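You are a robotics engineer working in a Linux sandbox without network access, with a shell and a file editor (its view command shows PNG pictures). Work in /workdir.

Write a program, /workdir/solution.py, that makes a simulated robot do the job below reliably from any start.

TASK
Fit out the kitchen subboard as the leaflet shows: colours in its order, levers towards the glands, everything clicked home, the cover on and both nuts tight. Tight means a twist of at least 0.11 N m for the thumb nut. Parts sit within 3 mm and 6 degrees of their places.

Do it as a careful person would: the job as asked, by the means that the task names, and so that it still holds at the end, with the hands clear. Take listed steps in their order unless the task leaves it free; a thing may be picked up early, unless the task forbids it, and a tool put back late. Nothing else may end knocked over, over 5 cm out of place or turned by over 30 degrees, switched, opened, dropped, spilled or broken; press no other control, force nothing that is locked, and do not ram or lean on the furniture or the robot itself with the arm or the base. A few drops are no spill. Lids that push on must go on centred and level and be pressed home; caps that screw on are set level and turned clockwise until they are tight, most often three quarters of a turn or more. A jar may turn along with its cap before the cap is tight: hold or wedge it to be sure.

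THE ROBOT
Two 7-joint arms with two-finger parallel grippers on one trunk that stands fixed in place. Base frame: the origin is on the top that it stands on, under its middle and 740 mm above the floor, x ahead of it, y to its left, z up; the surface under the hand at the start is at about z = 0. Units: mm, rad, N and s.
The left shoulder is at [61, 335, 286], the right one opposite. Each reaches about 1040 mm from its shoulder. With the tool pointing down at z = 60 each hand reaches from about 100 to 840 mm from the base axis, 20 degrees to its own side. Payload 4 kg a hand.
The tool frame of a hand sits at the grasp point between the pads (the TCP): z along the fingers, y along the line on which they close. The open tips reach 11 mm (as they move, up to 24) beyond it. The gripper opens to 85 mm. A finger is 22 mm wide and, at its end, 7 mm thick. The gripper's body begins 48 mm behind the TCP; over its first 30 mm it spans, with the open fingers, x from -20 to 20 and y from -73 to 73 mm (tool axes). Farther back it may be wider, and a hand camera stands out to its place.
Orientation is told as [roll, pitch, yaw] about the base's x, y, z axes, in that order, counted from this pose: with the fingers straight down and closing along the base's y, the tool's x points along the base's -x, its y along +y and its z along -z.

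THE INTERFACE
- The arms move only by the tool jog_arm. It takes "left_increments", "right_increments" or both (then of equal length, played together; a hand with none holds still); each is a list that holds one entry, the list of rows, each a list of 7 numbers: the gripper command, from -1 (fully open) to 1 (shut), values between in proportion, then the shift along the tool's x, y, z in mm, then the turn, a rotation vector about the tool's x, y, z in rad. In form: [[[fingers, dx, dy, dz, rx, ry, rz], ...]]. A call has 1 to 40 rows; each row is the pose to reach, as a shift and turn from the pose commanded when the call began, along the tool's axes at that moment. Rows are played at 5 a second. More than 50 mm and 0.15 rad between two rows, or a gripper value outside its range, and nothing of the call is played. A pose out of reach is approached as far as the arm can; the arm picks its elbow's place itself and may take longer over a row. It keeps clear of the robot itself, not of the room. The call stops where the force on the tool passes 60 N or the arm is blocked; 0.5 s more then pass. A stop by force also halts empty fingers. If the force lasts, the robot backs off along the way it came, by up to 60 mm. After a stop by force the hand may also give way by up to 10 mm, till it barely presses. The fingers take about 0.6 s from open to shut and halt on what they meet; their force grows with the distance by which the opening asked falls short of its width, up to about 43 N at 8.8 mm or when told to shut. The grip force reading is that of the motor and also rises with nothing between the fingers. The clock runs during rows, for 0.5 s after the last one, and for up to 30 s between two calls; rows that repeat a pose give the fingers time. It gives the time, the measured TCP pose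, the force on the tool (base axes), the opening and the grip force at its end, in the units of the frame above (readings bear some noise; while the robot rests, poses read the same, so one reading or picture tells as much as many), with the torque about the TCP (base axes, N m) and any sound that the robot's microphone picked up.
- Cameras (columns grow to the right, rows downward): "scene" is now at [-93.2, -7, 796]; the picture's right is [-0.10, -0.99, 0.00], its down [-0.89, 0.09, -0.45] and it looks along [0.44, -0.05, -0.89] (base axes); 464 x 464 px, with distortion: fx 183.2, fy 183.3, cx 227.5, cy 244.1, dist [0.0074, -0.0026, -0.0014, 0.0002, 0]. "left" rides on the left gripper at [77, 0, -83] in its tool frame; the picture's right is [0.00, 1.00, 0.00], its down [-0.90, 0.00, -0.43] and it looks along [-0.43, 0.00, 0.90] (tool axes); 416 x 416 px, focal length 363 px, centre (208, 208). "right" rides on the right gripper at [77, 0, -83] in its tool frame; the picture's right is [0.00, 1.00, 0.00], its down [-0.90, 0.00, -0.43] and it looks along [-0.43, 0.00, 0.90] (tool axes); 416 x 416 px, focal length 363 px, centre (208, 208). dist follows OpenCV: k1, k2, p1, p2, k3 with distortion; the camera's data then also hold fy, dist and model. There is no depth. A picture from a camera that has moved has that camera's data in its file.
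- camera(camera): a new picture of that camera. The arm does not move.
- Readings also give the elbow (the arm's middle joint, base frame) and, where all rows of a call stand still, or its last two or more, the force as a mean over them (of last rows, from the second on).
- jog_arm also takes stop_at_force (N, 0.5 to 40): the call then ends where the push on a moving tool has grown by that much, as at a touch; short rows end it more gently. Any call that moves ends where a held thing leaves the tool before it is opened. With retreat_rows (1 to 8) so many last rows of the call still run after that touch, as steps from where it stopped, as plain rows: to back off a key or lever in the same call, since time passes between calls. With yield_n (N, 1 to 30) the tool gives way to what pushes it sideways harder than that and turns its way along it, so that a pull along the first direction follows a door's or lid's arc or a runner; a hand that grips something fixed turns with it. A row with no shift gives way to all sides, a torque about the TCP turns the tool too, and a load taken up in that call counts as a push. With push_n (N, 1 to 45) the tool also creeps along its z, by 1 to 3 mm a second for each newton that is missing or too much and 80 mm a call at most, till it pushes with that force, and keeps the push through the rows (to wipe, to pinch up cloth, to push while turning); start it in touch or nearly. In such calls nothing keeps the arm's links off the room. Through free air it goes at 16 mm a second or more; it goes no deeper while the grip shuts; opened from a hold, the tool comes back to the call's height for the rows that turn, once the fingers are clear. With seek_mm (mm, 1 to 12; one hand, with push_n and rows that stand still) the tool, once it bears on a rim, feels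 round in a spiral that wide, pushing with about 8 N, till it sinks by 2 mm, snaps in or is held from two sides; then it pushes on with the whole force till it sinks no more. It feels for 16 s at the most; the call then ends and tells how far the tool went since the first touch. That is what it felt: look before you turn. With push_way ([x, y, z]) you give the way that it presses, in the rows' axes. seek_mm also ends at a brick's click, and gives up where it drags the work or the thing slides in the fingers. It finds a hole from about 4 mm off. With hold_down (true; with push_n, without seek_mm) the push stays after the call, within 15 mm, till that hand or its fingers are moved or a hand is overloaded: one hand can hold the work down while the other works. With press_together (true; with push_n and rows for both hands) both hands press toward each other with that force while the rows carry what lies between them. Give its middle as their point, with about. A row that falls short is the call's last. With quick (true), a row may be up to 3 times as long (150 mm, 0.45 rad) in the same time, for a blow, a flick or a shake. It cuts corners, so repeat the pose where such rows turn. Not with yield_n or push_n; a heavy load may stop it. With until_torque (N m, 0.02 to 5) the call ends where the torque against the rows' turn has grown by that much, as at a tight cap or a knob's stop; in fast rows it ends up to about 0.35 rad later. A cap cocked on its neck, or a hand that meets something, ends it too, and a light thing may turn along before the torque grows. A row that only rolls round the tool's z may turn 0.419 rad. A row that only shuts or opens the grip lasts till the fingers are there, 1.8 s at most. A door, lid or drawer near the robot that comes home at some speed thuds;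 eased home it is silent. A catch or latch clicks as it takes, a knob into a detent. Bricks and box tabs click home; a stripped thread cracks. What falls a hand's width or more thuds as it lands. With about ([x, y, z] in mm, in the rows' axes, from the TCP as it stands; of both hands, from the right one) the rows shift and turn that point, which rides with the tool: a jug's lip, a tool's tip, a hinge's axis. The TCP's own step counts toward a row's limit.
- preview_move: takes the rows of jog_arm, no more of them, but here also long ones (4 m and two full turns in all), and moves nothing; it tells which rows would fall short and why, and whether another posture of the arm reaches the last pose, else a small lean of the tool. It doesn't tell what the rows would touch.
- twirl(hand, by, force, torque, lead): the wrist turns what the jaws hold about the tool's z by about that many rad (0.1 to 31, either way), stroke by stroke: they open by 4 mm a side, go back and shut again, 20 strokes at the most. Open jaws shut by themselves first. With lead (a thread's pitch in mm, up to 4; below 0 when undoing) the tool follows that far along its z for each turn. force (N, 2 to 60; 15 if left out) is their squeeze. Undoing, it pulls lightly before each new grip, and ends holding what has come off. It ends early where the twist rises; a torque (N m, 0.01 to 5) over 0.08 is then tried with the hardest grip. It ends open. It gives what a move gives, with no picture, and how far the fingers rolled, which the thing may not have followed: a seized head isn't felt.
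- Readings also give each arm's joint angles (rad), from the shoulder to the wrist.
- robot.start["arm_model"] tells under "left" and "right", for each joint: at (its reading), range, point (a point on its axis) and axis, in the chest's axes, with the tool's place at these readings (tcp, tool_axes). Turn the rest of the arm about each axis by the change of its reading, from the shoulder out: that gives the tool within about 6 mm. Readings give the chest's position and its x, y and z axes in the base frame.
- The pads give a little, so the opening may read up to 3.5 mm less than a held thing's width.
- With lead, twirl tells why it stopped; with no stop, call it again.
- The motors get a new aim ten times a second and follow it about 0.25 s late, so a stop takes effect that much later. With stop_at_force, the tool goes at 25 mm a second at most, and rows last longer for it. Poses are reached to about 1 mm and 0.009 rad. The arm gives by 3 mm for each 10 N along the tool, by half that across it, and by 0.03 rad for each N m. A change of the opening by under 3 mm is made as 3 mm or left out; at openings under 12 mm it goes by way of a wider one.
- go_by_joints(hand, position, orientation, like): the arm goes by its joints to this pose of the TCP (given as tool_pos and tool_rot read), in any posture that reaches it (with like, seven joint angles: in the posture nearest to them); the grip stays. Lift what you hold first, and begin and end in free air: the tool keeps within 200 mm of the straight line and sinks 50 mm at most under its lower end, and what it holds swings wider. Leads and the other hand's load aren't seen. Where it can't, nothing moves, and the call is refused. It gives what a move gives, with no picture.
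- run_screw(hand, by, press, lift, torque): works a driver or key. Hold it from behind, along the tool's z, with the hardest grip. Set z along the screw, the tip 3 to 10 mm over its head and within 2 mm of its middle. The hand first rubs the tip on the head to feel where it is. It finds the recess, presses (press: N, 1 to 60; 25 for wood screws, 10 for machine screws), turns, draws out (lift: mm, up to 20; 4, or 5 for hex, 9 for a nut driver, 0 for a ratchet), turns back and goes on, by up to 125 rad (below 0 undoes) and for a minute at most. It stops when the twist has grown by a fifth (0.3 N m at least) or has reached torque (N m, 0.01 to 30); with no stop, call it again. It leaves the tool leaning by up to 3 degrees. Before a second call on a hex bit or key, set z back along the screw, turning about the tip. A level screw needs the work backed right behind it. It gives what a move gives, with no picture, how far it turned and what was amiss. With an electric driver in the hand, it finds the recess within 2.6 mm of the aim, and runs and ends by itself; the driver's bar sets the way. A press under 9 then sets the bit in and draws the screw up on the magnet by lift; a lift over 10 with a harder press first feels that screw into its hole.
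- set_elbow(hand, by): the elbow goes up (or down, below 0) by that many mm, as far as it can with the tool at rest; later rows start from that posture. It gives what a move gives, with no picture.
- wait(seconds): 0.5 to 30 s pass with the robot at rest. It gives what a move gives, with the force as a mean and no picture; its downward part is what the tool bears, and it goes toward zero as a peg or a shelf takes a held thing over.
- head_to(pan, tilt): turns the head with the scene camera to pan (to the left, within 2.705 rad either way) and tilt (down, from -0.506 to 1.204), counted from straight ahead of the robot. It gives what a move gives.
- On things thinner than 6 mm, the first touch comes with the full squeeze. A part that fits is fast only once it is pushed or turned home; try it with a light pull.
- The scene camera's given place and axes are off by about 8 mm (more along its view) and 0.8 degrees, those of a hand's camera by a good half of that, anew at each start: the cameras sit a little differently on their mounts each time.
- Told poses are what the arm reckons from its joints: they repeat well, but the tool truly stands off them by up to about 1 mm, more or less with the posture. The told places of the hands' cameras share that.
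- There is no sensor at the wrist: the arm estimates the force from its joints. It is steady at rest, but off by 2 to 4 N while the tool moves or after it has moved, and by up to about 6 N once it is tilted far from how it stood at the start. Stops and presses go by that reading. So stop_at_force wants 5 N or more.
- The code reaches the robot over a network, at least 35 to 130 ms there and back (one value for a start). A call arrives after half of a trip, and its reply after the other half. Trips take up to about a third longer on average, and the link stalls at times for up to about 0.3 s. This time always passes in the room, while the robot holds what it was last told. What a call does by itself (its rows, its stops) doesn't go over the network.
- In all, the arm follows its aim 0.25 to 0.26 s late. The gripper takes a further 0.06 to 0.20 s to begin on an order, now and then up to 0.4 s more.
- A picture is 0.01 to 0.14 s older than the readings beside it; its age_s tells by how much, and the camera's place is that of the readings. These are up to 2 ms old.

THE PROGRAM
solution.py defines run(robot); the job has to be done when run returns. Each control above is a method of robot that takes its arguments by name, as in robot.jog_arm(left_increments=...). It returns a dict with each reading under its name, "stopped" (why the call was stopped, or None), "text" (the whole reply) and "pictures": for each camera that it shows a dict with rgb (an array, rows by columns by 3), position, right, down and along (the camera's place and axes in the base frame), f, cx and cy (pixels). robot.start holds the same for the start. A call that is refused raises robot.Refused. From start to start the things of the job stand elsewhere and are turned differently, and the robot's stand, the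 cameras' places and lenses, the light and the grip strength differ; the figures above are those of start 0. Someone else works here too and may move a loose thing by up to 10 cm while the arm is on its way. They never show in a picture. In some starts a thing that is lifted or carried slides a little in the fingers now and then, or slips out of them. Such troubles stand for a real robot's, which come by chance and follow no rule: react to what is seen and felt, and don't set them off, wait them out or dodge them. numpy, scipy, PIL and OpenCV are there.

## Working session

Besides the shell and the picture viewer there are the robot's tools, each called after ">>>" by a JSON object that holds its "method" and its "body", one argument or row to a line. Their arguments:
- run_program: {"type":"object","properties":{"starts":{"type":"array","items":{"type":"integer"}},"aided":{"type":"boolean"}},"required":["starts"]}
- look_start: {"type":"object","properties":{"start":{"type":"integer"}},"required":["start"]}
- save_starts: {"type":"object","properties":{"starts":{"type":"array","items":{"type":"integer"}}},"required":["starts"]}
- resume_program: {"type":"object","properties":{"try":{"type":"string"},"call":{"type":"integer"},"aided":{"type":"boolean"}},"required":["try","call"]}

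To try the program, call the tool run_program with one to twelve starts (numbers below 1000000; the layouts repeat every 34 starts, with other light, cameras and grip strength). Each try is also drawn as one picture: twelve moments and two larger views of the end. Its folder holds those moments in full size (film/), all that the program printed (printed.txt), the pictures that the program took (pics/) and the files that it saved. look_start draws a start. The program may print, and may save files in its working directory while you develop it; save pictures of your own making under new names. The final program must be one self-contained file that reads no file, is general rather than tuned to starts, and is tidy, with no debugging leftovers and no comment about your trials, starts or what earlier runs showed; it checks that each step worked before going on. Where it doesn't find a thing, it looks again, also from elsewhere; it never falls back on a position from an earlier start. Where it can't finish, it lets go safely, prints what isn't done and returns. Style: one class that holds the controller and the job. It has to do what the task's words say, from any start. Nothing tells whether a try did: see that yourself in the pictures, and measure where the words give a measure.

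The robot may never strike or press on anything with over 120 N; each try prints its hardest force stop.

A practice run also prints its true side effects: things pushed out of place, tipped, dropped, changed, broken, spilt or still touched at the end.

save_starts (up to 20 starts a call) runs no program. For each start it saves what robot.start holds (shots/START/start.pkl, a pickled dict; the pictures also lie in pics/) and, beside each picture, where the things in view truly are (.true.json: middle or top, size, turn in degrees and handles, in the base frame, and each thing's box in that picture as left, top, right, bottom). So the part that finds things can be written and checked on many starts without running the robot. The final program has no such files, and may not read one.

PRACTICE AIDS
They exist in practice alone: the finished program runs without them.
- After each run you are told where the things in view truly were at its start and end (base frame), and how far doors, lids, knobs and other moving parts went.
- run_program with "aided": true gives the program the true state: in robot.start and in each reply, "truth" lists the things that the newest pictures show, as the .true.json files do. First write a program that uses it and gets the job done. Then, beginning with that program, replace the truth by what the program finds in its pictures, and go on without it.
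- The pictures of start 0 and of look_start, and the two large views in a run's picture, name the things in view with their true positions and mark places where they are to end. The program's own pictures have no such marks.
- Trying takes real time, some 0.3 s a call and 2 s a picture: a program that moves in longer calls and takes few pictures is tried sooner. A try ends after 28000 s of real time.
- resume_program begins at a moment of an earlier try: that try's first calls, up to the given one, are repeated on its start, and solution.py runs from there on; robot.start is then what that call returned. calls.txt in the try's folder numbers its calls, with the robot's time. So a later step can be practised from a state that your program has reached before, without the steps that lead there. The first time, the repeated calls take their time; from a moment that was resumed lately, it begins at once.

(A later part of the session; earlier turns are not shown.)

```bash
cd /workdir; cat dev/src/45_grasps.py dev/src/20_robot.py; cat build.sh dev/tail.py
```

```text
# ---------------------------------------------------------------------------------------- grasps

HOVER_HEIGHT, TRAVEL_HEIGHT, RELEASE_HEIGHT = 105.0, 90.0, 2.0
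MOST_TILT, MOST_SEATING_TILT = math.radians(64), math.radians(31)


def grasps_of(model):
    """All ways to pinch a model: tool poses in its frame, the widths held, and costs for poor holds."""
    angles = np.radians(np.r_[np.arange(0, 360, 7.5), grid([0, 90, 180, 270], [-3, 3]).sum(1)])
    offsets, depths = grid((0, -2, 2, -4.5, 4.5, -8, 8, -14, 14, -20, 20), (6, 7.5, 9, 11, 13.5, 16.5, 22, 30)).T
    poses, widths, costs = [], [], []
    for (axis, limits), angle in itertools.product(model.grips, angles):
        sides, centre, closing = np.ptp(limits, axis=1), limits.mean(1), np.eye(3)[axis]
        width, tip = sides[axis], tip_reach(sides[axis])
        frame = pose(centre)
        frame[:3, :3] = np.roll(np.eye(3), axis - 1, 0)
        frame = frame @ turned(Y, angle)
        shares = [[0] if k == axis else np.linspace(-0.475, 0.475, 20) for k in range(3)]
        across, _, along = (grid(*shares) * sides @ frame[:3, :3]).T
        under = abs(across - offsets[:, None]) < 11
        ends = np.where(under, along, 1000).min(1) + depths
        touched = under & (along < ends[:, None]) & (along > ends[:, None] - 37)
        areas = touched.mean(1) * sides.prod() / width
        tools = frame @ np.array([pose((offset, 0, end - tip)) for offset, end in zip(offsets, ends)])
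        probes = np.vstack([grid((-11, 0, 11), (-width / 2 - 5, width / 2 + 5), [tip]), grid((-20, 0, 20), [0], [-48])])
        probes = probes @ tools[:, :3, :3].transpose(0, 2, 1) + tools[:, None, :3, 3]
        clear = gaps(model.body, probes.reshape(-1, 3), 3).reshape(len(tools), -1).min(1) > 1.4
        lever = abs(touched @ across / (touched.sum(1) + 1e-6) - (model.middle - centre) @ frame[:3, 0])
        cost = 900 / (areas + 1) + 0.12 * lever + 0.25 * abs(offsets) + 0.06 * width
        good = clear & (areas > 26)
        for turn, flip in itertools.product(model.symmetries[:(model.folds + 1) // 2], (0, math.pi)):
            poses.append(turn @ tools[good] @ turned(Z, flip))
            widths.append(np.full(good.sum(), round(width)))
            costs.append(cost[good])
    return Record(poses=np.concatenate(poses), widths=np.concatenate(widths), costs=np.concatenate(costs))


GRASPS = {model.name: grasps_of(model) for model in KINDS}


def rough_grasps(thing):
    """Ways to pinch a thing across its corners, just as it lies. It will turn in the fingers."""
    model, rows = thing.shape, []
    points = grid(*(np.linspace(low, high, 11) for low, high in zip(model.low, model.high)))
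    points = np.vstack([points[gaps(model.body, points, 1) < 0.1], model.outline])
    offsets, depths = grid(np.linspace(-1, 1, 9) * min(model.radius, 36), (5, 8, 12, 18)).T
    for lean_x, lean_y, yaw in grid((-0.4, -0.2, 0, 0.2, 0.4), (-0.4, 0, 0.4), np.arange(24) * math.tau / 24):
        frame = inverse(thing.pose) @ pose(middle_of(thing), yaw * Z) @ pose(turn=(lean_x, lean_y, 0)) @ TOOL_DOWN
        across, closing, along = moved(inverse(frame), points).T
        under = abs(across - offsets[:, None]) < 11
        ends = np.where(under, along, 1000).min(1) + depths
        highs, lows, upper_highs, upper_lows = (
            np.where(under & (along < ends[:, None] - back), side * closing, -1000).max(1)
            for back in (0, 3) for side in (1, -1))
        widths, wedges = highs + lows, highs + lows - upper_highs - upper_lows
        costs = 5 * wedges + 0.4 * abs(offsets) + 60 / depths + 0.2 * widths + 20 * (1 - abs(frame[:3, 1]).max())
        for k in np.nonzero((widths > 7) & (widths < 68) & (wedges < 3))[0]:
            place = (offsets[k], (highs[k] - lows[k]) / 2, ends[k] - tip_reach(0.7 * widths[k]))
            rows.append((frame @ pose(place), math.ceil(widths[k]), costs[k]))
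    return Record(**dict(zip(("poses", "widths", "costs"), map(np.array, zip(*rows)))))


def some_of(grasps, index):
    return Record(**{name: values[index] for name, values in vars(grasps).items()})


def only(grasp, width, cost=0.0):
    return Record(poses=grasp[None], widths=np.array([width]), costs=np.array([cost]))


def tilts_over_table(frame, grasps):
    """How far the tool leans in each grasp of a thing; infinite where the hand would meet the table."""
    tools = frame @ grasps.poses
    tilts = np.arccos(np.clip(-tools[:, 2, 2], -1, 1))
    for width in np.unique(grasps.widths):
        some = np.nonzero((grasps.widths == width) & (tilts < MOST_TILT))[0]
        lowest = (tools[some, 2, :3] @ hand_model(int(width)).sparse.T).min(1) + tools[some, 2, 3]
        tilts[some[lowest < 1.1]] = np.inf
    return np.where(tilts < MOST_TILT, tilts, np.inf)


def way_out(start, back, points):
    """Poses that lead a hand back along its fingers, and then up till all its points may hover."""
    behind = start @ pose(-back * Z)
    return [start, behind, pose(max(HOVER_HEIGHT - moved(behind, points)[:, 2].min(), 0) * Z) @ behind]


def clearance(scene, tools, opening, load=None):
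    """The least gap between a scene and a hand at some poses; below zero if it or its load touches."""
    hand, least = hand_model(round(opening)), 6.0
    for tool in tools:
        least = min(least, gaps(scene.body, moved(tool, hand.points), 6).min())
        if least > 0:
            local = moved(inverse(tool), scene.points)
            near = (abs(local[:, :2]) < 110).all(1) & (local[:, 2] < 35)
            least = min(least, (gaps(hand.body, local[near], 18) - scene.margins[near]).min(initial=6))
        if least > 0 and load is not None and gaps(scene.bare, moved(tool, load), 1).min() < -1.5:
            least = -1
        if least <= 0:
            break
    return least


def is_cramped(scene, tool, width):
    """A quick test: whether the corners of a shut hand's fingers already touch a scene."""
    return gaps(scene.body, moved(tool, hand_model(round(width)).corners), 1).min() <= 0


def clear_way(hand, scene, ways, opening, load=None):
    """The first of some ways that an arm can follow without touching, and the gap along it."""
    for way in ways:
        tools = way[:1] + [tool for leg in zip(way, way[1:]) for tool in between(*leg, 24)]
        if roomy(hand, np.array(tools), scene.around[hand]).all() and (gap := clearance(scene, tools, opening, load)) > 0:
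            return way, gap
    return None, 0


def access(hand, scene, model, frame, grasp, width, step=None):
    """How a hand gets to and from a thing's pose, empty and loaded; None if it can't.

    With a step, the pose is that step's seat.
    """
    tool, load = frame @ grasp, moved(inverse(grasp), model.outline)
    if clearance(scene, [tool], width) <= 0:
        return None
    if gaps(model.body, moved(grasp, hand_model(round(width) + 5).points), 2).min() < 1.2:
        return None
    points = np.vstack([hand_model(round(width)).sparse, load])
    if step:
        entry = pose(step.aside * frame[:3, 0] * np.sign(frame[:3, 0] @ scene.rail) + step.entry * Z) @ tool
        loaded, gap = clear_way(hand, scene, [[tool] + way_out(entry, 0, points)], width)
    else:
        ways = (way_out(pose(6 * Z) @ tool, back, points) for back in (0, 45, 110))
        loaded, gap = clear_way(hand, scene, ways, width, load)
    for spare, cost in ((7, 0),) if step else ((16, 0), (11, 1), (7.5, 3)):
        ways = (way_out(tool, back, hand_model(round(width)).sparse) for back in (45, 110))
        empty, room = clear_way(hand, scene, ways, width + spare) if loaded else (None, 0)
        if empty:
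            return Record(frame=frame, tool=tool, opening=width + spare, empty=empty, loaded=loaded,
                          cost=cost + 6 * math.exp(-min(gap, room) / 1.5))
    return None


# ----------------------------------------------------------------------------------------- robot

SHOULDERS = {"left": np.array([61.0, 335.0, 286.0]), "right": np.array([61.0, -335.0, 286.0])}
MIRROR = {"left": 1, "right": -1}
UPPER_ARM, FOREARM, HAND_LENGTH = 421.0, 314.4, 309.5
NEAREST_WRIST, FARTHEST_WRIST = 252.0, 722.0
WIDEST_OPENING = 85.0
MAST = np.array([(0, 0, 90), (-160, 0, 780)])
TRUNK = joined([body_of([block((-105, 70), 28, (84, 103), OTHER)]), beam(*MAST, 17),
                beam((0, 0, 0), (0, 0, 85), 45), beam((-72, 0, 85), (-72, 0, 127), 18)]
               + [beam((60, 330 * side, 0), (60, 330 * side, 220), 49) for side in SIDES]
               + [beam(shoulder - 70 * Z, shoulder + 50 * Z, 58) for shoulder in SHOULDERS.values()])


def tip_reach(opening):
    """How far the fingertips stand out beyond the TCP."""
    return 57.15 * math.sqrt(1 - (opening / 114.3 - 0.0924) ** 2) - 32.4


@lru_cache(None)
def hand_model(opening):
    """The gripper with its camera and wrist, in the tool frame."""
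    tip, pad = tip_reach(opening), opening / 2
    fingers = []
    links = [block(20, 22, (-100, -48), OTHER), column(0, 0, 40, (-170, -99), OTHER),
             column(0, 0, 48, (-350, -170), OTHER), block((-56, -32), 19, (-119, -79), OTHER),
             block((66, 99), 14, (-114, -81), OTHER), block((35, 85), 46, (-166, -141), OTHER)]
    knuckle = [(pad + 1, tip - 37), (pad + 13, tip - 37), (pad + 31, tip - 43),
               (max(pad + 31, 66), -60), (68, -93), (6, -93)]
    for side in SIDES:
        fingers += [block(11, (side * pad, side * (pad + 7.5)), (tip - 37.5, tip), OTHER),
                    block(11, (side * (pad + 7), side * (pad + 12.5)), (tip - 37, tip - 7), OTHER)]
        links.append(prism([(side * y, z) for y, z in knuckle], (-19.5, 19.5), OTHER, 0))
    tips = outline_points(fingers, 5)
    return Record(body=body_of(fingers + links), fingers=body_of(fingers + links[-2:]),
                  corners=outline_points(fingers + links[-2:], 99), sparse=outline_points(fingers + links, 99),
                  points=np.vstack([tips, outline_points(links[-2:], 9),
                                    outline_points(links[:-2], 24)]))


def postures(hand, tools):
    """For tool poses: joint angles with the elbow up, how far within the arm's limits, points along the forearm."""
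    wrists = tools[:, :3, 3] - HAND_LENGTH * tools[:, :3, 2] - SHOULDERS[hand]
    span, bearing = np.linalg.norm(wrists, axis=1), np.arctan2(wrists[:, 1], wrists[:, 0])
    bend = np.arccos(np.clip((span ** 2 - UPPER_ARM ** 2 - FOREARM ** 2) / (2 * UPPER_ARM * FOREARM), -1, 1))
    slope = np.arccos(wrists[:, 2] / span)
    lean = slope - np.arctan2(FOREARM * np.sin(bend), UPPER_ARM + FOREARM * np.cos(bend))
    forearms = Rotation.from_euler("ZY", np.c_[bearing, lean + bend]).as_matrix()
    local = forearms.transpose(0, 2, 1) @ tools[:, :3, :3]
    swing, pitch = np.arctan2(local[:, 1, 2], local[:, 0, 2]), np.arccos(np.clip(local[:, 2, 2], -1, 1))
    roll = np.arctan2(-local[:, 2, 1], local[:, 2, 0])
    play = np.min([2.85 - abs(bearing), 1.9 - abs(swing), pitch - 0.2, 1.9 - pitch, 2.8 - abs(roll)], 0)
    links = SHOULDERS[hand] + wrists - np.linspace(0, FOREARM, 6)[:, None, None] * forearms[:, :, 2]
    to_mast = np.hypot(links[..., 0] - np.interp(links[..., 2], MAST[:, 2], MAST[:, 0]), links[..., 1]).min(0)
    ease = np.min([span - NEAREST_WRIST, FARTHEST_WRIST - span, 150 * play, to_mast - 80], 0)
    side = MIRROR[hand]
    return np.c_[-side * bearing, lean, 0 * lean, bend, side * swing, pitch, side * roll], ease, links


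def roomy(hand, tools, around):
    """Which of some tool poses an arm can take, clear of the tall things and the other arm around it."""
    _, ease, links = postures(hand, tools)
    points = hand_model(60).sparse[::3] @ tools[:, :3, :3].transpose(0, 2, 1) + tools[:, None, :3, 3]
    to_tall, to_rival = (gaps(body, links.reshape(-1, 3), 90).reshape(links.shape[:2]).min(0)
                         for body in (around.tall, around.rival))
    to_hand = gaps(around.rival, points.reshape(-1, 3), 50).reshape(points.shape[:2]).min(1)
    return (ease > 0) & (to_tall > 62) & (to_rival > 85) & (to_hand > 42)


def arm_body(hand, elbow, tool, gripper):
    """An arm as a body, with a given one for its gripper."""
    return joined([beam(SHOULDERS[hand], elbow, 55), beam(elbow, moved(tool, -HAND_LENGTH * Z), 50),
                   placed(tool, gripper)])


def chain_of(model, chest):
    """An arm's joints and tool in the base frame, from the robot's own model of it."""
    tool = pose(model["tcp"])
    tool[:3, :3] = Rotation.from_matrix(np.transpose(model["tool_axes"])).as_matrix()
    return Record(at=np.array(model["at"]), points=moved(chest, model["point"]), tool=chest @ tool,
                  axes=np.array(model["axis"]) @ chest[:3, :3].T)


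def limbs(chain, angles):
    """The shoulder, the elbow, the wrist and the tool's pose for some joint angles."""
    frame, joints = np.eye(4), []
    for point, axis, change in zip(chain.points, chain.axes, angles - chain.at):
        joints.append(moved(frame, point))
        frame = frame @ pose(point, axis * change) @ pose(-point)
    return joints[1], joints[3], joints[5], frame @ chain.tool


def drawn_in(hand, bearing, yaw=None, radius=280, height=340):
    """An upright tool pose close to the shoulder; with no yaw, the camera faces outward."""
    position = SHOULDERS[hand] * (1, 1, 0) + (radius * math.cos(bearing), radius * math.sin(bearing), height)
    return pose(position, Z * (bearing + math.pi if yaw is None else yaw)) @ TOOL_DOWN


def bearing_of(hand, tool):
    """The direction of a tool's wrist from the shoulder, and the tool's yaw."""
    dx, dy, _ = tool[:3, 3] - HAND_LENGTH * tool[:3, 2] - SHOULDERS[hand]
    return math.atan2(dy, dx), math.atan2(-tool[0, 1], tool[1, 1])


#!/bin/bash
# usage: build.sh [until_step] [resume_state] [patch]
cd /workdir; cat dev/src/*.py dev/tail.py > solution.py
printf 'UNTIL = %s\nRESUME = "%s"\nPATCH = """%s"""\n' "${1:-0}" "${2:+/workdir/$2}" "$3" >> solution.py
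python3 -c "import ast;ast.parse(open('/workdir/solution.py').read())"


import pickle, time, traceback, os
STATICS = [ENCLOSURE, LEAFLET, *KINDS, *TEMPLATES]
class Pk(pickle.Pickler):
    def persistent_id(self, o):
        if isinstance(o, Record):
            for k, s in enumerate(STATICS):
                if o is s: return k
class Un(pickle.Unpickler):
    def persistent_load(self, k): return STATICS[k]
def r1(v, n=1): return np.round(np.array(v, float), n).tolist()
def told(t):
    m = middle_of(t); return f"{name_of(t)}@{r1(m)} yaw{math.degrees(math.atan2(t.pose[1,0],t.pose[0,0])):.0f} up{r1(t.pose[2,:3],0)} s{getattr(t,'score',0):.2f}"
class Dbg(Fitter):
    n = 0; shots = 0; trouble = 0
    def say(self, *a):
        with open('log.txt', 'a') as f: print(*a, file=f)
    def call(self, control, **a):
        try: r = super().call(control, **a)
        except self.robot.Refused as e:
            self.say('   REFUSED', control, str(e)[:300]); raise
        self.n += 1
        h = a.get('hand') or ('left' if 'left_increments' in a else 'right' if 'right_increments' in a else None)
        if h:
            o = {k: (r1(v) if isinstance(v, list) else v) for k, v in a.items() if 'incr' not in k and k not in ('hand', 'like', 'orientation', 'position', 'push_way')}
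            if 'like' in a: o['dq'] = round(float(abs(np.array(a['like']) - r[h + '_joint angles']).max()), 2)
            rows = a.get(h + '_increments', [[]])[0]
            self.say(f"   {self.n} t{r['clock']:.0f} {h[0]} {control[:3]}", f"{len(rows)}r {r1(rows[-1][1:4])}" if rows else '', o or '', '->', r1(r[h + '_tool_pos']), 'F', r1(r[h + '_wrist_force'], 0), 'w', r[h + '_gripper_width'],
                     *[f"{k}={r[k]}" for k in ('stopped', 'heard', 'fingers rolled') if r.get(k)])
            if control == 'twirl': self.say('     ', r['text'][-200:].replace('\n', ' | '))
            if 'seek_mm' in a: self.say('     ', r['text'][:300].replace('\n', ' | '))
        return r
    def picture(self, arm):
        v = super().picture(arm)
        d = {k: x for k, x in self.reading.items() if k not in ('text', 'arm_model')}
        d['mount'] = arm.mount; d['held'] = arm.held; d['loose'] = self.loose; d['seated'] = self.seated; d['enc'] = self.enclosure; d['leaf'] = self.leaflet
        with open(f'v{self.n:04d}.pkl', 'wb') as f: Pk(f).dump(d)
        self.say(f'   {self.n} picture', arm.hand); self.shots += 1
        return v
    def checkpoint(self):
        with open(f'state{self.n:04d}.pkl', 'wb') as f: Pk(f).dump({k: v for k, v in vars(self).items() if k not in ('robot', 't0')})
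    def survey(self):
        if self.cells is None:
            super().survey()
            self.say('SURVEY', self.reading['clock'], 'pictures', self.shots, 'cpu', round(time.process_time()), 'enc', r1(self.enclosure.pose[:3, 3]), 'missing', [name_of(s) for s in self.missing()])
            for t in self.loose: self.say('  ', told(t))
    def attempt(self, step):
        self.checkpoint()
        self.say(f'ATTEMPT call {self.n} step {20 - len(self.steps)} {name_of(step)} t{self.reading["clock"]:.0f} cpu {time.process_time():.0f}')
        if UNTIL and 20 - len(self.steps) > UNTIL: raise KeyboardInterrupt
        super().attempt(step)
    def pick(self, m):
        tl = lambda t: round(math.degrees(math.acos(min(1, -t[2, 2]))))
        self.say(' PICK', m.arm.hand, told(m.thing), f'w{m.width} tilt {tl(m.take.tool)}>{tl(m.put.tool)} cost {m.cost:.0f} open {m.take.opening}', 'SEAT' if m.step else 'ROUGH' if m.rough else f'to {r1(m.put.frame[:3,3],0)}')
        super().pick(m)
    def search(self):
        m = self.missing()
        if m: self.checkpoint(); self.say(f'SEARCH call {self.n}', [name_of(s) for s in m], r1(self.last_seen, 0))
        before = list(self.loose); n = self.shots; super().search()
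        if m: self.say('FOUND', self.shots - n, 'views', [told(t) + ' STRAY' * t.stray for t in self.loose if not any(o.shape is t.shape and math.dist(middle_of(o), middle_of(t)) < 15 for o in before)], 'missing', [name_of(s) for s in self.missing()])
    def hunt(self, place):
        self.say('  hunt', r1(place, 0), f'cpu {time.process_time():.0f}'); g = super().hunt(place)
        self.say('  hunted', [told(t) for t in self.loose if t.stray], 'weak', [told(t) for t in g], f'cpu {time.process_time():.0f}'); return g
    def inspect(self, thing):
        self.say('  inspect', told(thing)); super().inspect(thing)
    def verified(self, part, views):
        n = self.shots; ok = super().verified(part, views)
        if self.shots > n or not ok: self.say('VERIFY', self.n, name_of(part), ok, self.shots - n)
        return ok
    def take_stock(self, views, doubted=None):
        before = list(self.loose); super().take_stock(views, doubted)
        if self.cells is not None and len(views) == 1:
            for t in self.loose:
                near = [o for o in before if o.shape is t.shape and math.dist(middle_of(o), middle_of(t)) < 15]
                if not near: self.say('    new', told(t))
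                elif near[0] is doubted: self.say('    again', told(t), 'shift', r1(middle_of(t) - middle_of(near[0])))
            for o in before:
                if not any(o.shape is t.shape and math.dist(middle_of(o), middle_of(t)) < 15 for t in self.loose): self.say('    lost', told(o))
    def measure(self, arm):
        before = arm.held.pose; v = super().measure(arm); h = arm.held
        d = h.pose @ inverse(before)
        fr = v.tool @ h.pose; m = moved(fr, h.shape.middle)
        for t in self.reading.get('truth') or []:
            if math.dist(t['centre'], m) < 12: self.say('    truth-est (tool)', r1((np.array(t['centre']) - m) @ v.tool[:3, :3]), 'tilt', t['tilt'], 'est', round(math.degrees(math.acos(min(1, abs(fr[2, 2])))), 1))
        self.say('    measure shift', r1(moved(h.pose, h.shape.middle) - moved(before, h.shape.middle), 2), 'turn', r1(np.degrees(turn_of(d))), 'support', round(support(matched_edges(v, h.shape, v.tool @ h.pose, 2)), 2))
        return v
    def enclosure_in(self, view, things):
        e = super().enclosure_in(view, things); d = inverse(self.enclosure.pose) @ e
        self.say('    enclosure', r1(d[:3, 3], 2), r1(np.degrees(turn_of(d)), 2)); return e
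    def height_over(self, arm, frame):
        h = super().height_over(arm, frame); d = inverse(frame) @ self.tool(arm.hand) @ arm.held.pose
        self.say('    over', r1(d[:3, 3], 2), r1(np.degrees(turn_of(d)))); return h
    def settle(self, arm, frame):
        self.goal = frame; super().settle(arm, frame); self.goal = None
    def follow(self, arm, poses, **o):
        g = getattr(self, 'goal', None)
        if g is not None and arm.held: d = inverse(g) @ self.tool(arm.hand) @ arm.held.pose; self.say('    settle', r1(d[:3, 3]), r1(np.degrees(turn_of(d))))
        return super().follow(arm, poses, **o)
    def note(self, trouble):
        self.say('TROUBLE', trouble); self.trouble += 1
        self.here = getattr(self, 'here', []) + [len(self.steps)]
        if self.here.count(len(self.steps)) > 6: raise KeyboardInterrupt
class Drops(Dbg):
    dropped = ()
    def insert(self, move):
        s = int(os.getcwd().split('start')[-1]); k = 20 - len(self.steps); rng = np.random.default_rng([s, k])
        if k in self.dropped or rng.random() > (0.55 if move.step.shape in (BAR, NUT, BRACKET) else 0.27): return super().insert(move)
        self.dropped += (k,); arm = move.arm; held = arm.held
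        for _ in range(40):
            goal = move.put.loaded[-1].copy(); goal[:2, 3] = (goal[:2, 3] + moved(self.enclosure.pose, (rng.uniform(-200, 200), rng.uniform(-200, 100), 0))[:2]) / 2
            goal = goal @ turned(Z, rng.uniform(-.6, .6)) @ pose(turn=np.r_[rng.uniform(-.15, .15, 2), 0]); goal[2, 3] += rng.uniform(5, 40)
            if roomy(arm.hand, goal[None], self.around(arm))[0] and gaps(self.tall_things(), moved(goal, hand_model(85).sparse)).min() > 25: break
        self.travel(arm, goal); arm.held = None
        self.set_opening(arm, min(85, held.width + 12)); self.follow(arm, [pose(20 * Z) @ arm.aim]); self.say('DROP', self.n, name_of(held)); arm.held = held
        self.set_opening(arm, 0); self.say('NOT DROPPED'); super().insert(move)
def run(robot):
    t = time.time()
    if RESUME:
        cls = Drops if 'drops' in PATCH else Dbg; f = cls.__new__(cls); f.robot = robot
        vars(f).update(Un(open(RESUME, 'rb')).load()); f.reading.update(robot.start)
        exec(PATCH.replace('drops', ''))
    else: f = (Drops if PATCH == 'drops' else Dbg)(robot)
    try: f.run()
    except KeyboardInterrupt: pass
    except Exception: f.say(traceback.format_exc()); print(traceback.format_exc()[-500:])
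    f.checkpoint()
    print('left', len(f.steps), 'troubles', f.trouble, 'calls', f.n, 'pictures', f.shots, 'real', round(time.time() - t), 'cpu', round(time.process_time()))
```

```bash
cd /workdir; cat dev/src/30_vision.py dev/src/35_edges.py
```

```text
# ---------------------------------------------------------------------------------------- vision

NOMINAL_MOUNT = pose((77, 0, -83), -0.4445 * Y) @ turned(Z, math.pi / 2)


def view_of(picture):
    """A picture without distortion, with its camera's told pose."""
    camera = pose(picture["position"])
    axes = np.transpose([picture["right"], picture["down"], picture["along"]])
    camera[:3, :3] = Rotation.from_matrix(axes).as_matrix()
    focal = np.array([picture["f"], picture.get("fy", picture["f"])])
    centre = np.array([picture["cx"], picture["cy"]]) - 0.5
    rgb = np.ascontiguousarray(picture["rgb"], np.uint8)
    if "dist" in picture:
        lens = np.array([[focal[0], 0, centre[0]], [0, focal[1], centre[1]], [0, 0, 1]])
        rgb = cv2.undistort(rgb, lens, np.array(picture["dist"], float))
    return Record(camera=camera, focal=focal, centre=centre, rgb=rgb, size=np.array(rgb.shape[1::-1]))


def projected(view, points, camera=None):
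    """The pixels of points; far outside the picture for those behind the camera."""
    camera = view.camera if camera is None else camera
    local = (points - camera[:3, 3]) @ camera[:3, :3]
    return local[..., :2] / np.maximum(local[..., 2:], 1e-3) * view.focal + view.centre


def rays_through(view, pixels, camera=None):
    camera = view.camera if camera is None else camera
    rays = np.c_[(pixels - view.centre) / view.focal, np.ones(len(pixels))] @ camera[:3, :3].T
    return rays / np.linalg.norm(rays, axis=1)[:, None]


def within(view, pixels, border=0):
    return ((pixels >= border) & (pixels <= view.size - 1 - border)).all(-1)


def looked_up(image, pixels, channels=Ellipsis):
    """The values of an image at the pixels nearest to those given."""
    columns, rows = (np.clip(pixels[..., k] + 0.5, 0, image.shape[1 - k] - 1).astype(int) for k in (0, 1))
    return image[rows, columns, channels]


def laid_out(view, points, places, frame=np.eye(4)):
    """The pixels of model points, for each of the places (x, y, yaw) in a frame that it may lie at."""
    lens = np.diag([*view.focal, 1.0])
    lens[:2, 2] = view.centre
    x, y, z, origin = (lens @ (inverse(view.camera) @ frame)[:3]).T[:, :, None]
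    cosine, sine = np.cos(places[:, 2]), np.sin(places[:, 2])
    columns = (cosine * x + sine * y, cosine * y - sine * x, z, origin + places[:, 0] * x + places[:, 1] * y)
    image = np.float32(np.dstack(np.broadcast_arrays(*columns))) @ np.float32(np.c_[points, np.ones(len(points))].T)
    return np.moveaxis(image[:2] / np.maximum(image[2], 1e-3), 0, 2)


def on_table(place):
    return pose((place[0], place[1], 0), place[2] * Z)


def overview(view):
    """How colourless and how light each pixel is, compared with the table ahead of the robot."""
    logs = np.log(view.rgb + np.float32(8))
    warmth, light = logs[..., 0] - logs[..., 2], logs.mean(2)
    ahead = projected(view, grid(np.arange(100, 500, 8), np.arange(-400, 400, 8), [0]))
    table = looked_up(warmth, ahead) > np.percentile(looked_up(warmth, ahead), 40)
    warmth, light = (image - np.median(looked_up(image, ahead[table])) for image in (warmth, light))
    return np.clip(-2 * warmth, 0, 1), light


def spot_enclosure(view):
    """Likely poses of the enclosure in a head picture, best first; each may be back to front."""
    plain, light = overview(view)
    pattern = np.ones((49, 69), np.float32)
    pattern[5:-5, 5:-5] = 0
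    pattern /= -pattern.sum()
    pattern[8:-8, 8:-8] = 1 / (33 * 53)
    steps = np.arange(-900.0, 901, 5)
    found = []
    for yaw in np.radians(np.arange(0, 180, 2.5)):
        points = moved(turned(Z, yaw), np.dstack([*np.meshgrid(steps, steps), np.full((361, 361), 20)]))
        pixels = projected(view, points)
        score, glare = (cv2.matchTemplate(looked_up(image, pixels), pattern, cv2.TM_CCORR)
                        for image in (plain, light))
        score -= 0.6 * np.maximum(glare, 0)
        score[points[24:-24, 34:-34, 0] < 100] = -1
        row, across = np.unravel_index(score.argmax(), score.shape)
        found.append((score.max(), *points[row + 24, across + 34, :2], yaw))
    return [on_table(place) for _, *place in sorted(found, reverse=True)]


def spot_leaflet(view, enclosure):
    """The score and the pose of the leaflet behind the enclosure in a head picture."""
    plain, light = overview(view)
    white = plain * np.clip(1 + 1.5 * light, 0, 1)
    slope = np.array([[1, 0, 0], [0, 0.49, 0.87]])
    across, up = np.linspace(-190, 190, 16), np.linspace(15, 290, 10)
    inner = np.vstack([grid(across, [8, 150, 296]), grid([-202, 202], up)]) @ slope
    outer = np.vstack([grid(across, [-12], [0]), np.vstack([grid(across, [316]), grid([-222, 222], up)]) @ slope])
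    best = (-1, None)
    for yaw in np.radians(np.arange(-24, 25, 2)):
        places = grid(np.arange(-180, 181, 6), np.arange(90, 280, 6), [yaw])
        inside, outside = (looked_up(white, laid_out(view, points, places, enclosure))
                           for points in (inner, outer))
        scores = inside.mean(1) - outside.mean(1)
        if scores.max() > best[0]:
            best = (scores.max(), enclosure @ on_table(places[scores.argmax()]))
    return best


OPPONENTS = np.float32([[1, 1, 1], [3, -3, 0], [1.2, 1.2, -2.4]]) / 3
EDGE_BINS = 8
NO_ROBOT = np.full((1, 1), np.inf)
# How readily a fitted pose may shift along and turn about three axes.
ON_TABLE = np.array([10, 10, 0.1, 0.0005, 0.0005, 0.2])
TUMBLED = np.array([10, 10, 10, 0.2, 0.2, 0.2])
SEATED = np.array([1, 1, 1, 0.02, 0.02, 0.02])
HELD_FAST = np.array([0.03, 1, 0.15, 0.001, 0.001, 0.001])
SLIDING = np.array([1, 1, 0.15, 0.001, 0.001, 0.03])
NEARLY_KNOWN = np.array([0.3, 0.3, 0.05, 0.0003, 0.0003, 0.001])


def depth_map(view, body, margin):
    """The distance to a body at each pixel, in steps of four pixels."""
    columns, rows = (np.arange(1.5, side, 4) for side in view.size)
    rays = rays_through(view, grid(rows, columns)[:, ::-1])
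    depth = np.float32(cast(body, view.camera[:3, 3], rays, margin)[0]).reshape(len(rows), -1)
    return cv2.resize(depth, tuple(view.size.tolist()), interpolation=cv2.INTER_NEAREST)


def gradients(view):
    """How clear an edge runs through each pixel, from 0 to 1, and twice the angle of its normal."""
    image = cv2.GaussianBlur(view.colours, (0, 0), 0.7)
    dx, dy = (cv2.Sobel(image, cv2.CV_32F, k, 1 - k, scale=1 / 8) for k in (1, 0))
    xx, xy, yy = (dx * dx).sum(2), (dx * dy).sum(2), (dy * dy).sum(2)
    strength = np.sqrt(np.hypot(xx - yy, 2 * xy)) / (image[..., 0] + 30)
    return np.clip((strength - 0.012) / 0.05, 0, 1), np.arctan2(2 * xy, xx - yy)


def edge_responses(view, spread):
    """For each edge direction, how well an edge of it shows within some pixels; from 0 to 1."""
    strength, double = gradients(view)
    disc = cv2.getStructuringElement(cv2.MORPH_ELLIPSE, (2 * spread + 1,) * 2)
    return np.dstack([cv2.dilate(strength * np.maximum(np.cos(double - math.tau * k / EDGE_BINS), 0) ** 2, disc)
                      for k in range(EDGE_BINS)])


def edge_bin(normals):
    return np.round(np.arctan2(normals[..., 1], normals[..., 0]) * EDGE_BINS / math.pi).astype(int) % EDGE_BINS


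def in_sight(view, points, world=None):
    """Which points lie in a picture with neither the robot nor a given body before them."""
    pixels, rays = projected(view, points), points - view.camera[:3, 3]
    ranges = np.linalg.norm(rays, axis=1)
    seen = within(view, pixels, 4) & (ranges < looked_up(view.robot, pixels))
    if world is not None:
        rays = rays[seen] / ranges[seen, None]
        seen[seen] = cast(world, view.camera[:3, 3], rays, 1.0)[0] > ranges[seen] - 4
    return seen


def shown_edges(view, model, frame, world=None):
    """The points of a model that make edges in a view, with their pixels and the edges' normals."""
    camera = inverse(frame) @ view.camera
    points, ways = model.edges
    rays = points - camera[:3, 3]
    ranges = np.linalg.norm(rays, axis=1)
    seen = cast(model.body, camera[:3, 3], rays / ranges[:, None], -0.02)[0] > ranges - 0.3
    seen[seen] = in_sight(view, moved(frame, points[seen]), world)
    points, ways, pixels = points[seen], ways[seen], projected(view, points[seen], camera)
    along = projected(view, points + ways, camera) - pixels
    lengths = np.linalg.norm(along, axis=1)
    normals = along[:, ::-1] * (-1, 1) / (lengths[:, None] + 1e-9)
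    rays = [rays_through(view, pixels + 0.2 * side * normals, camera) for side in SIDES]
    (near, paint, facing), (far, other_paint, other_facing) = (cast(model.body, camera[:3, 3], ray) for ray in rays)
    step = abs(((rays[0] * near[:, None] - rays[1] * far[:, None]) * facing).sum(1))
    shown = (paint != other_paint) | ((facing * other_facing).sum(1) < 0.8) | (step > 1.5) | model.photographed
    shown &= lengths * ranges[seen] > 0.35 * view.focal[0]
    outward = (far > 1e5).astype(int) - (near > 1e5)
    return Record(points=points[shown], ways=ways[shown], pixels=pixels[shown], normals=normals[shown],
                  outward=outward[shown])


def matched_edges(view, model, frame, radius, world=None):
    """A model's edges in a view, each with the place and weight of the nearest edge of the picture."""
    edges = shown_edges(view, model, frame, world)
    if not len(edges.points):
        edges.offsets = edges.lines = edges.weights = np.zeros(0)
        return edges
    steps = np.arange(-radius - 1, radius + 1.01, 0.25)
    across = edges.pixels[:, None] + steps[:, None] * edges.normals[:, None]
    along = edges.normals[:, None, ::-1] * (-1, 1)
    before, middle, after = (cv2.remap(view.colours, np.float32(across + k * along), None, cv2.INTER_CUBIC)
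                             for k in (-1.5, 0, 1.5))
    profile = (before + middle + after) / 3
    slope = np.linalg.norm(profile[:, 4:] - profile[:, :-4], axis=2)
    aslant = np.linalg.norm(after - before, axis=2)[:, 2:-2] / 3
    contrast = (slope - aslant) / (profile[:, 2:-2, 0] + 30)
    steps = steps[2:-2]
    peaks = (slope[:, 1:-1] >= slope[:, :-2]) & (slope[:, 1:-1] > slope[:, 2:])
    merit = peaks * np.sqrt(np.clip(contrast[:, 1:-1], 0, 0.4)) * np.exp(-(steps[1:-1] / radius) ** 2)
    best, rows = merit.argmax(1) + 1, np.arange(len(merit))
    left, top, right = (slope[rows, best + k] for k in (-1, 0, 1))
    edges.offsets = steps[best] + np.clip((left - right) / np.minimum(left - 2 * top + right, -1e-6), -1, 1) / 8
    edges.lines = (edges.pixels * edges.normals).sum(1) + edges.offsets
    edges.weights = (merit.max(1) > 0) * np.clip((contrast[rows, best] - 0.02) / 0.08, 0, 1)
    return edges


def edge_errors(view, edges, frame, centre):
    """The errors of matched edges in pixels, and their slopes as the model and as the camera move."""
    points = moved(frame, edges.points)
    local = moved(inverse(view.camera), points)
    errors = (projected(view, points) * edges.normals).sum(1) - edges.lines
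    flat = edges.normals * view.focal / local[:, 2:]
    slope = np.c_[flat, -(flat * local[:, :2]).sum(1) / local[:, 2]]
    outer = slope @ view.camera[:3, :3].T
    return errors, np.c_[outer, np.cross(points - centre, outer)], -np.c_[slope, np.cross(local, slope)]


def robust_step(errors, slopes, weights, scale, spread, so_far):
    """The change that best cancels errors, heedless of outliers and within an expected spread."""
    step, prior = np.zeros(len(spread)), 1 / np.square(spread)
    for _ in range(4):
        trust = weights / (1 + ((errors + slopes @ step) / scale) ** 2)
        step = -np.linalg.solve(slopes.T @ (slopes * trust[:, None]) + np.diag(prior),
                                slopes.T @ (trust * errors) + prior * so_far)
    return step


def nudged(frame, centre, step):
    """A pose shifted, and turned about a point."""
    return pose(centre + step[:3], step[3:]) @ pose(-centre) @ frame


def fitted(views, model, frame, reaches=(3.5, 2, 1.2, 0.6), spread=ON_TABLE, world=None, axes=np.eye(3)):
    """The pose that lays a model's edges on those of the pictures, sought within shrinking reaches.

    spread: how readily it may shift along and turn about the given axes.
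    """
    basis, so_far = np.kron(np.eye(2), axes), np.zeros(6)
    for reach in reaches:
        centre, parts = moved(frame, model.middle), []
        for view in views:
            radius = round(max(1.5, reach * view.focal[0] / math.dist(view.camera[:3, 3], centre)) * 2) / 2
            edges = matched_edges(view, model, frame, radius, world)
            parts.append((*edge_errors(view, edges, frame, centre)[:2], edges.weights,
                          np.full(len(edges.points), 0.3 * radius)))
        errors, slopes, weights, scales = map(np.concatenate, zip(*parts))
        step = robust_step(errors, slopes @ basis, weights, scales, spread, so_far)
        frame, so_far = nudged(frame, centre, basis @ step), so_far + step
    return frame


def support(edges):
    """The share of matched edges that the picture shows in their places."""
    return (edges.weights * np.exp(-(edges.offsets / 0.9) ** 2)).sum() / max(len(edges.points), 1)


def best_nearby(views, model, frame, shifts, turns, axes=np.eye(3), world=None):
    """Of a pose's neighbours in the plane of the first two axes, the one whose edges show best."""
    plane = pose(moved(frame, model.middle))
    plane[:3, :3] = axes
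    places = grid(shifts, shifts, turns)
    scores = np.zeros(len(places))
    for view in views:
        edges = shown_edges(view, model, frame, world)
        some = slice(None, None, len(edges.points) // 200 + 1)
        pixels = laid_out(view, moved(inverse(plane) @ frame, edges.points[some]), places, plane)
        scores += looked_up(edge_responses(view, 1), pixels, edge_bin(edges.normals[some])).sum(1)
    return plane @ on_table(places[scores.argmax()]) @ inverse(plane) @ frame


def photographed(view, model, frame, world):
    """A model whose edges are those that a close view really shows on it, printed ones included."""
    camera, (strength, double) = inverse(frame) @ view.camera, gradients(view)
    pixels = np.argwhere(strength > 0.3)[:, ::-1]
    ranges = cast(model.body, camera[:3, 3], rays_through(view, pixels, camera), 0.5)[0]
    some = np.random.default_rng(0).permutation(np.nonzero(ranges < 1e5)[0])[:1500]
    pixels, ranges = pixels[some], ranges[some, None]
    angles = looked_up(double, pixels) / 2
    points, beside = (camera[:3, 3] + ranges * rays_through(view, spots, camera)
                      for spots in (pixels, pixels + np.c_[-np.sin(angles), np.cos(angles)]))
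    ways = (beside - points) / np.linalg.norm(beside - points, axis=1)[:, None]
    looks = Record(**vars(model) | {"edges": (points, ways), "photographed": True})
    edges = matched_edges(view, looks, frame, 1.5, world)
    sharp = edges.weights > 0.3
    ranges = np.linalg.norm(edges.points - camera[:3, 3], axis=1)[:, None]
    points = camera[:3, 3] + ranges * rays_through(view, edges.pixels + edges.offsets[:, None] * edges.normals, camera)
    looks.edges = points[sharp], edges.ways[sharp]
    return looks


def found_in_fingers(view, looks, frame, world):
    """The pose of a photographed thing, which may have slid or turned between the fingers since."""
    def evidence(guess):
        edges = matched_edges(view, looks, guess, 2, world)
        return (edges.weights * np.exp(-edges.offsets ** 2)) @ (0.1 + edges.normals[:, 1] ** 2)

    axes = view.tool[:3, [2, 0, 1]]
    guesses = [best_nearby([view], looks, frame, np.linspace(-reach, reach, 25), np.linspace(-turn, turn, 15), axes, world)
               for reach, turn in ((5, 0.1), (14, 0.35))]
    slid = max((fitted([view], looks, guess, (1.2, 0.8, 0.5), SLIDING, world, axes) for guess in [frame] + guesses),
               key=evidence)
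    return slid if evidence(slid) > 1.25 * evidence(frame) + 5 else frame


def calibrated(views, mount, enclosure):
    """A hand camera's mount and the enclosure's pose from several views; None if too few show it."""
    matches = []
    for view in views:
        frame = best_nearby([view], ENCLOSURE, enclosure, np.arange(-26, 27, 2), np.radians(np.arange(-5, 6)))
        frame = fitted([view], ENCLOSURE, frame, (4, 3, 2, 1), np.array([10, 10, 10, 0.02, 0.02, 0.05]))
        edges = matched_edges(view, ENCLOSURE, frame, 1.5)
        if support(edges) > 0.4 and len(edges.points) > 150:
            matches.append((view, edges))
    if len(matches) < 4:
        return None
    spread = np.r_[30, 30, 10, 0.003, 0.003, 0.1, [6] * 3, [0.012] * 3,
                   ([0.3] * 3 + [0.001] * 3) * len(matches)]
    so_far, weights = np.zeros(len(spread)), np.concatenate([edges.weights for _, edges in matches]) / 4
    for scale in (20, 5, 1, 0.5, 0.5):
        errors, slopes = [], []
        for k, (view, edges) in enumerate(matches):
            own = slice(12 + 6 * k, 18 + 6 * k)
            view.camera = view.tool @ mount @ pose(*so_far[own].reshape(2, 3))
            error, by_model, by_camera = edge_errors(view, edges, enclosure, enclosure[:3, 3])
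            slope = np.c_[by_model, by_camera, np.zeros((len(error), len(spread) - 12))]
            slope[:, own] = by_camera
            errors.append(error)
            slopes.append(slope)
        step = robust_step(np.concatenate(errors), np.vstack(slopes), weights, scale, spread, so_far)
        enclosure = nudged(enclosure, enclosure[:3, 3], step[:6])
        mount, so_far = mount @ pose(step[6:9], step[9:12]), so_far + step
    return mount, enclosure
```

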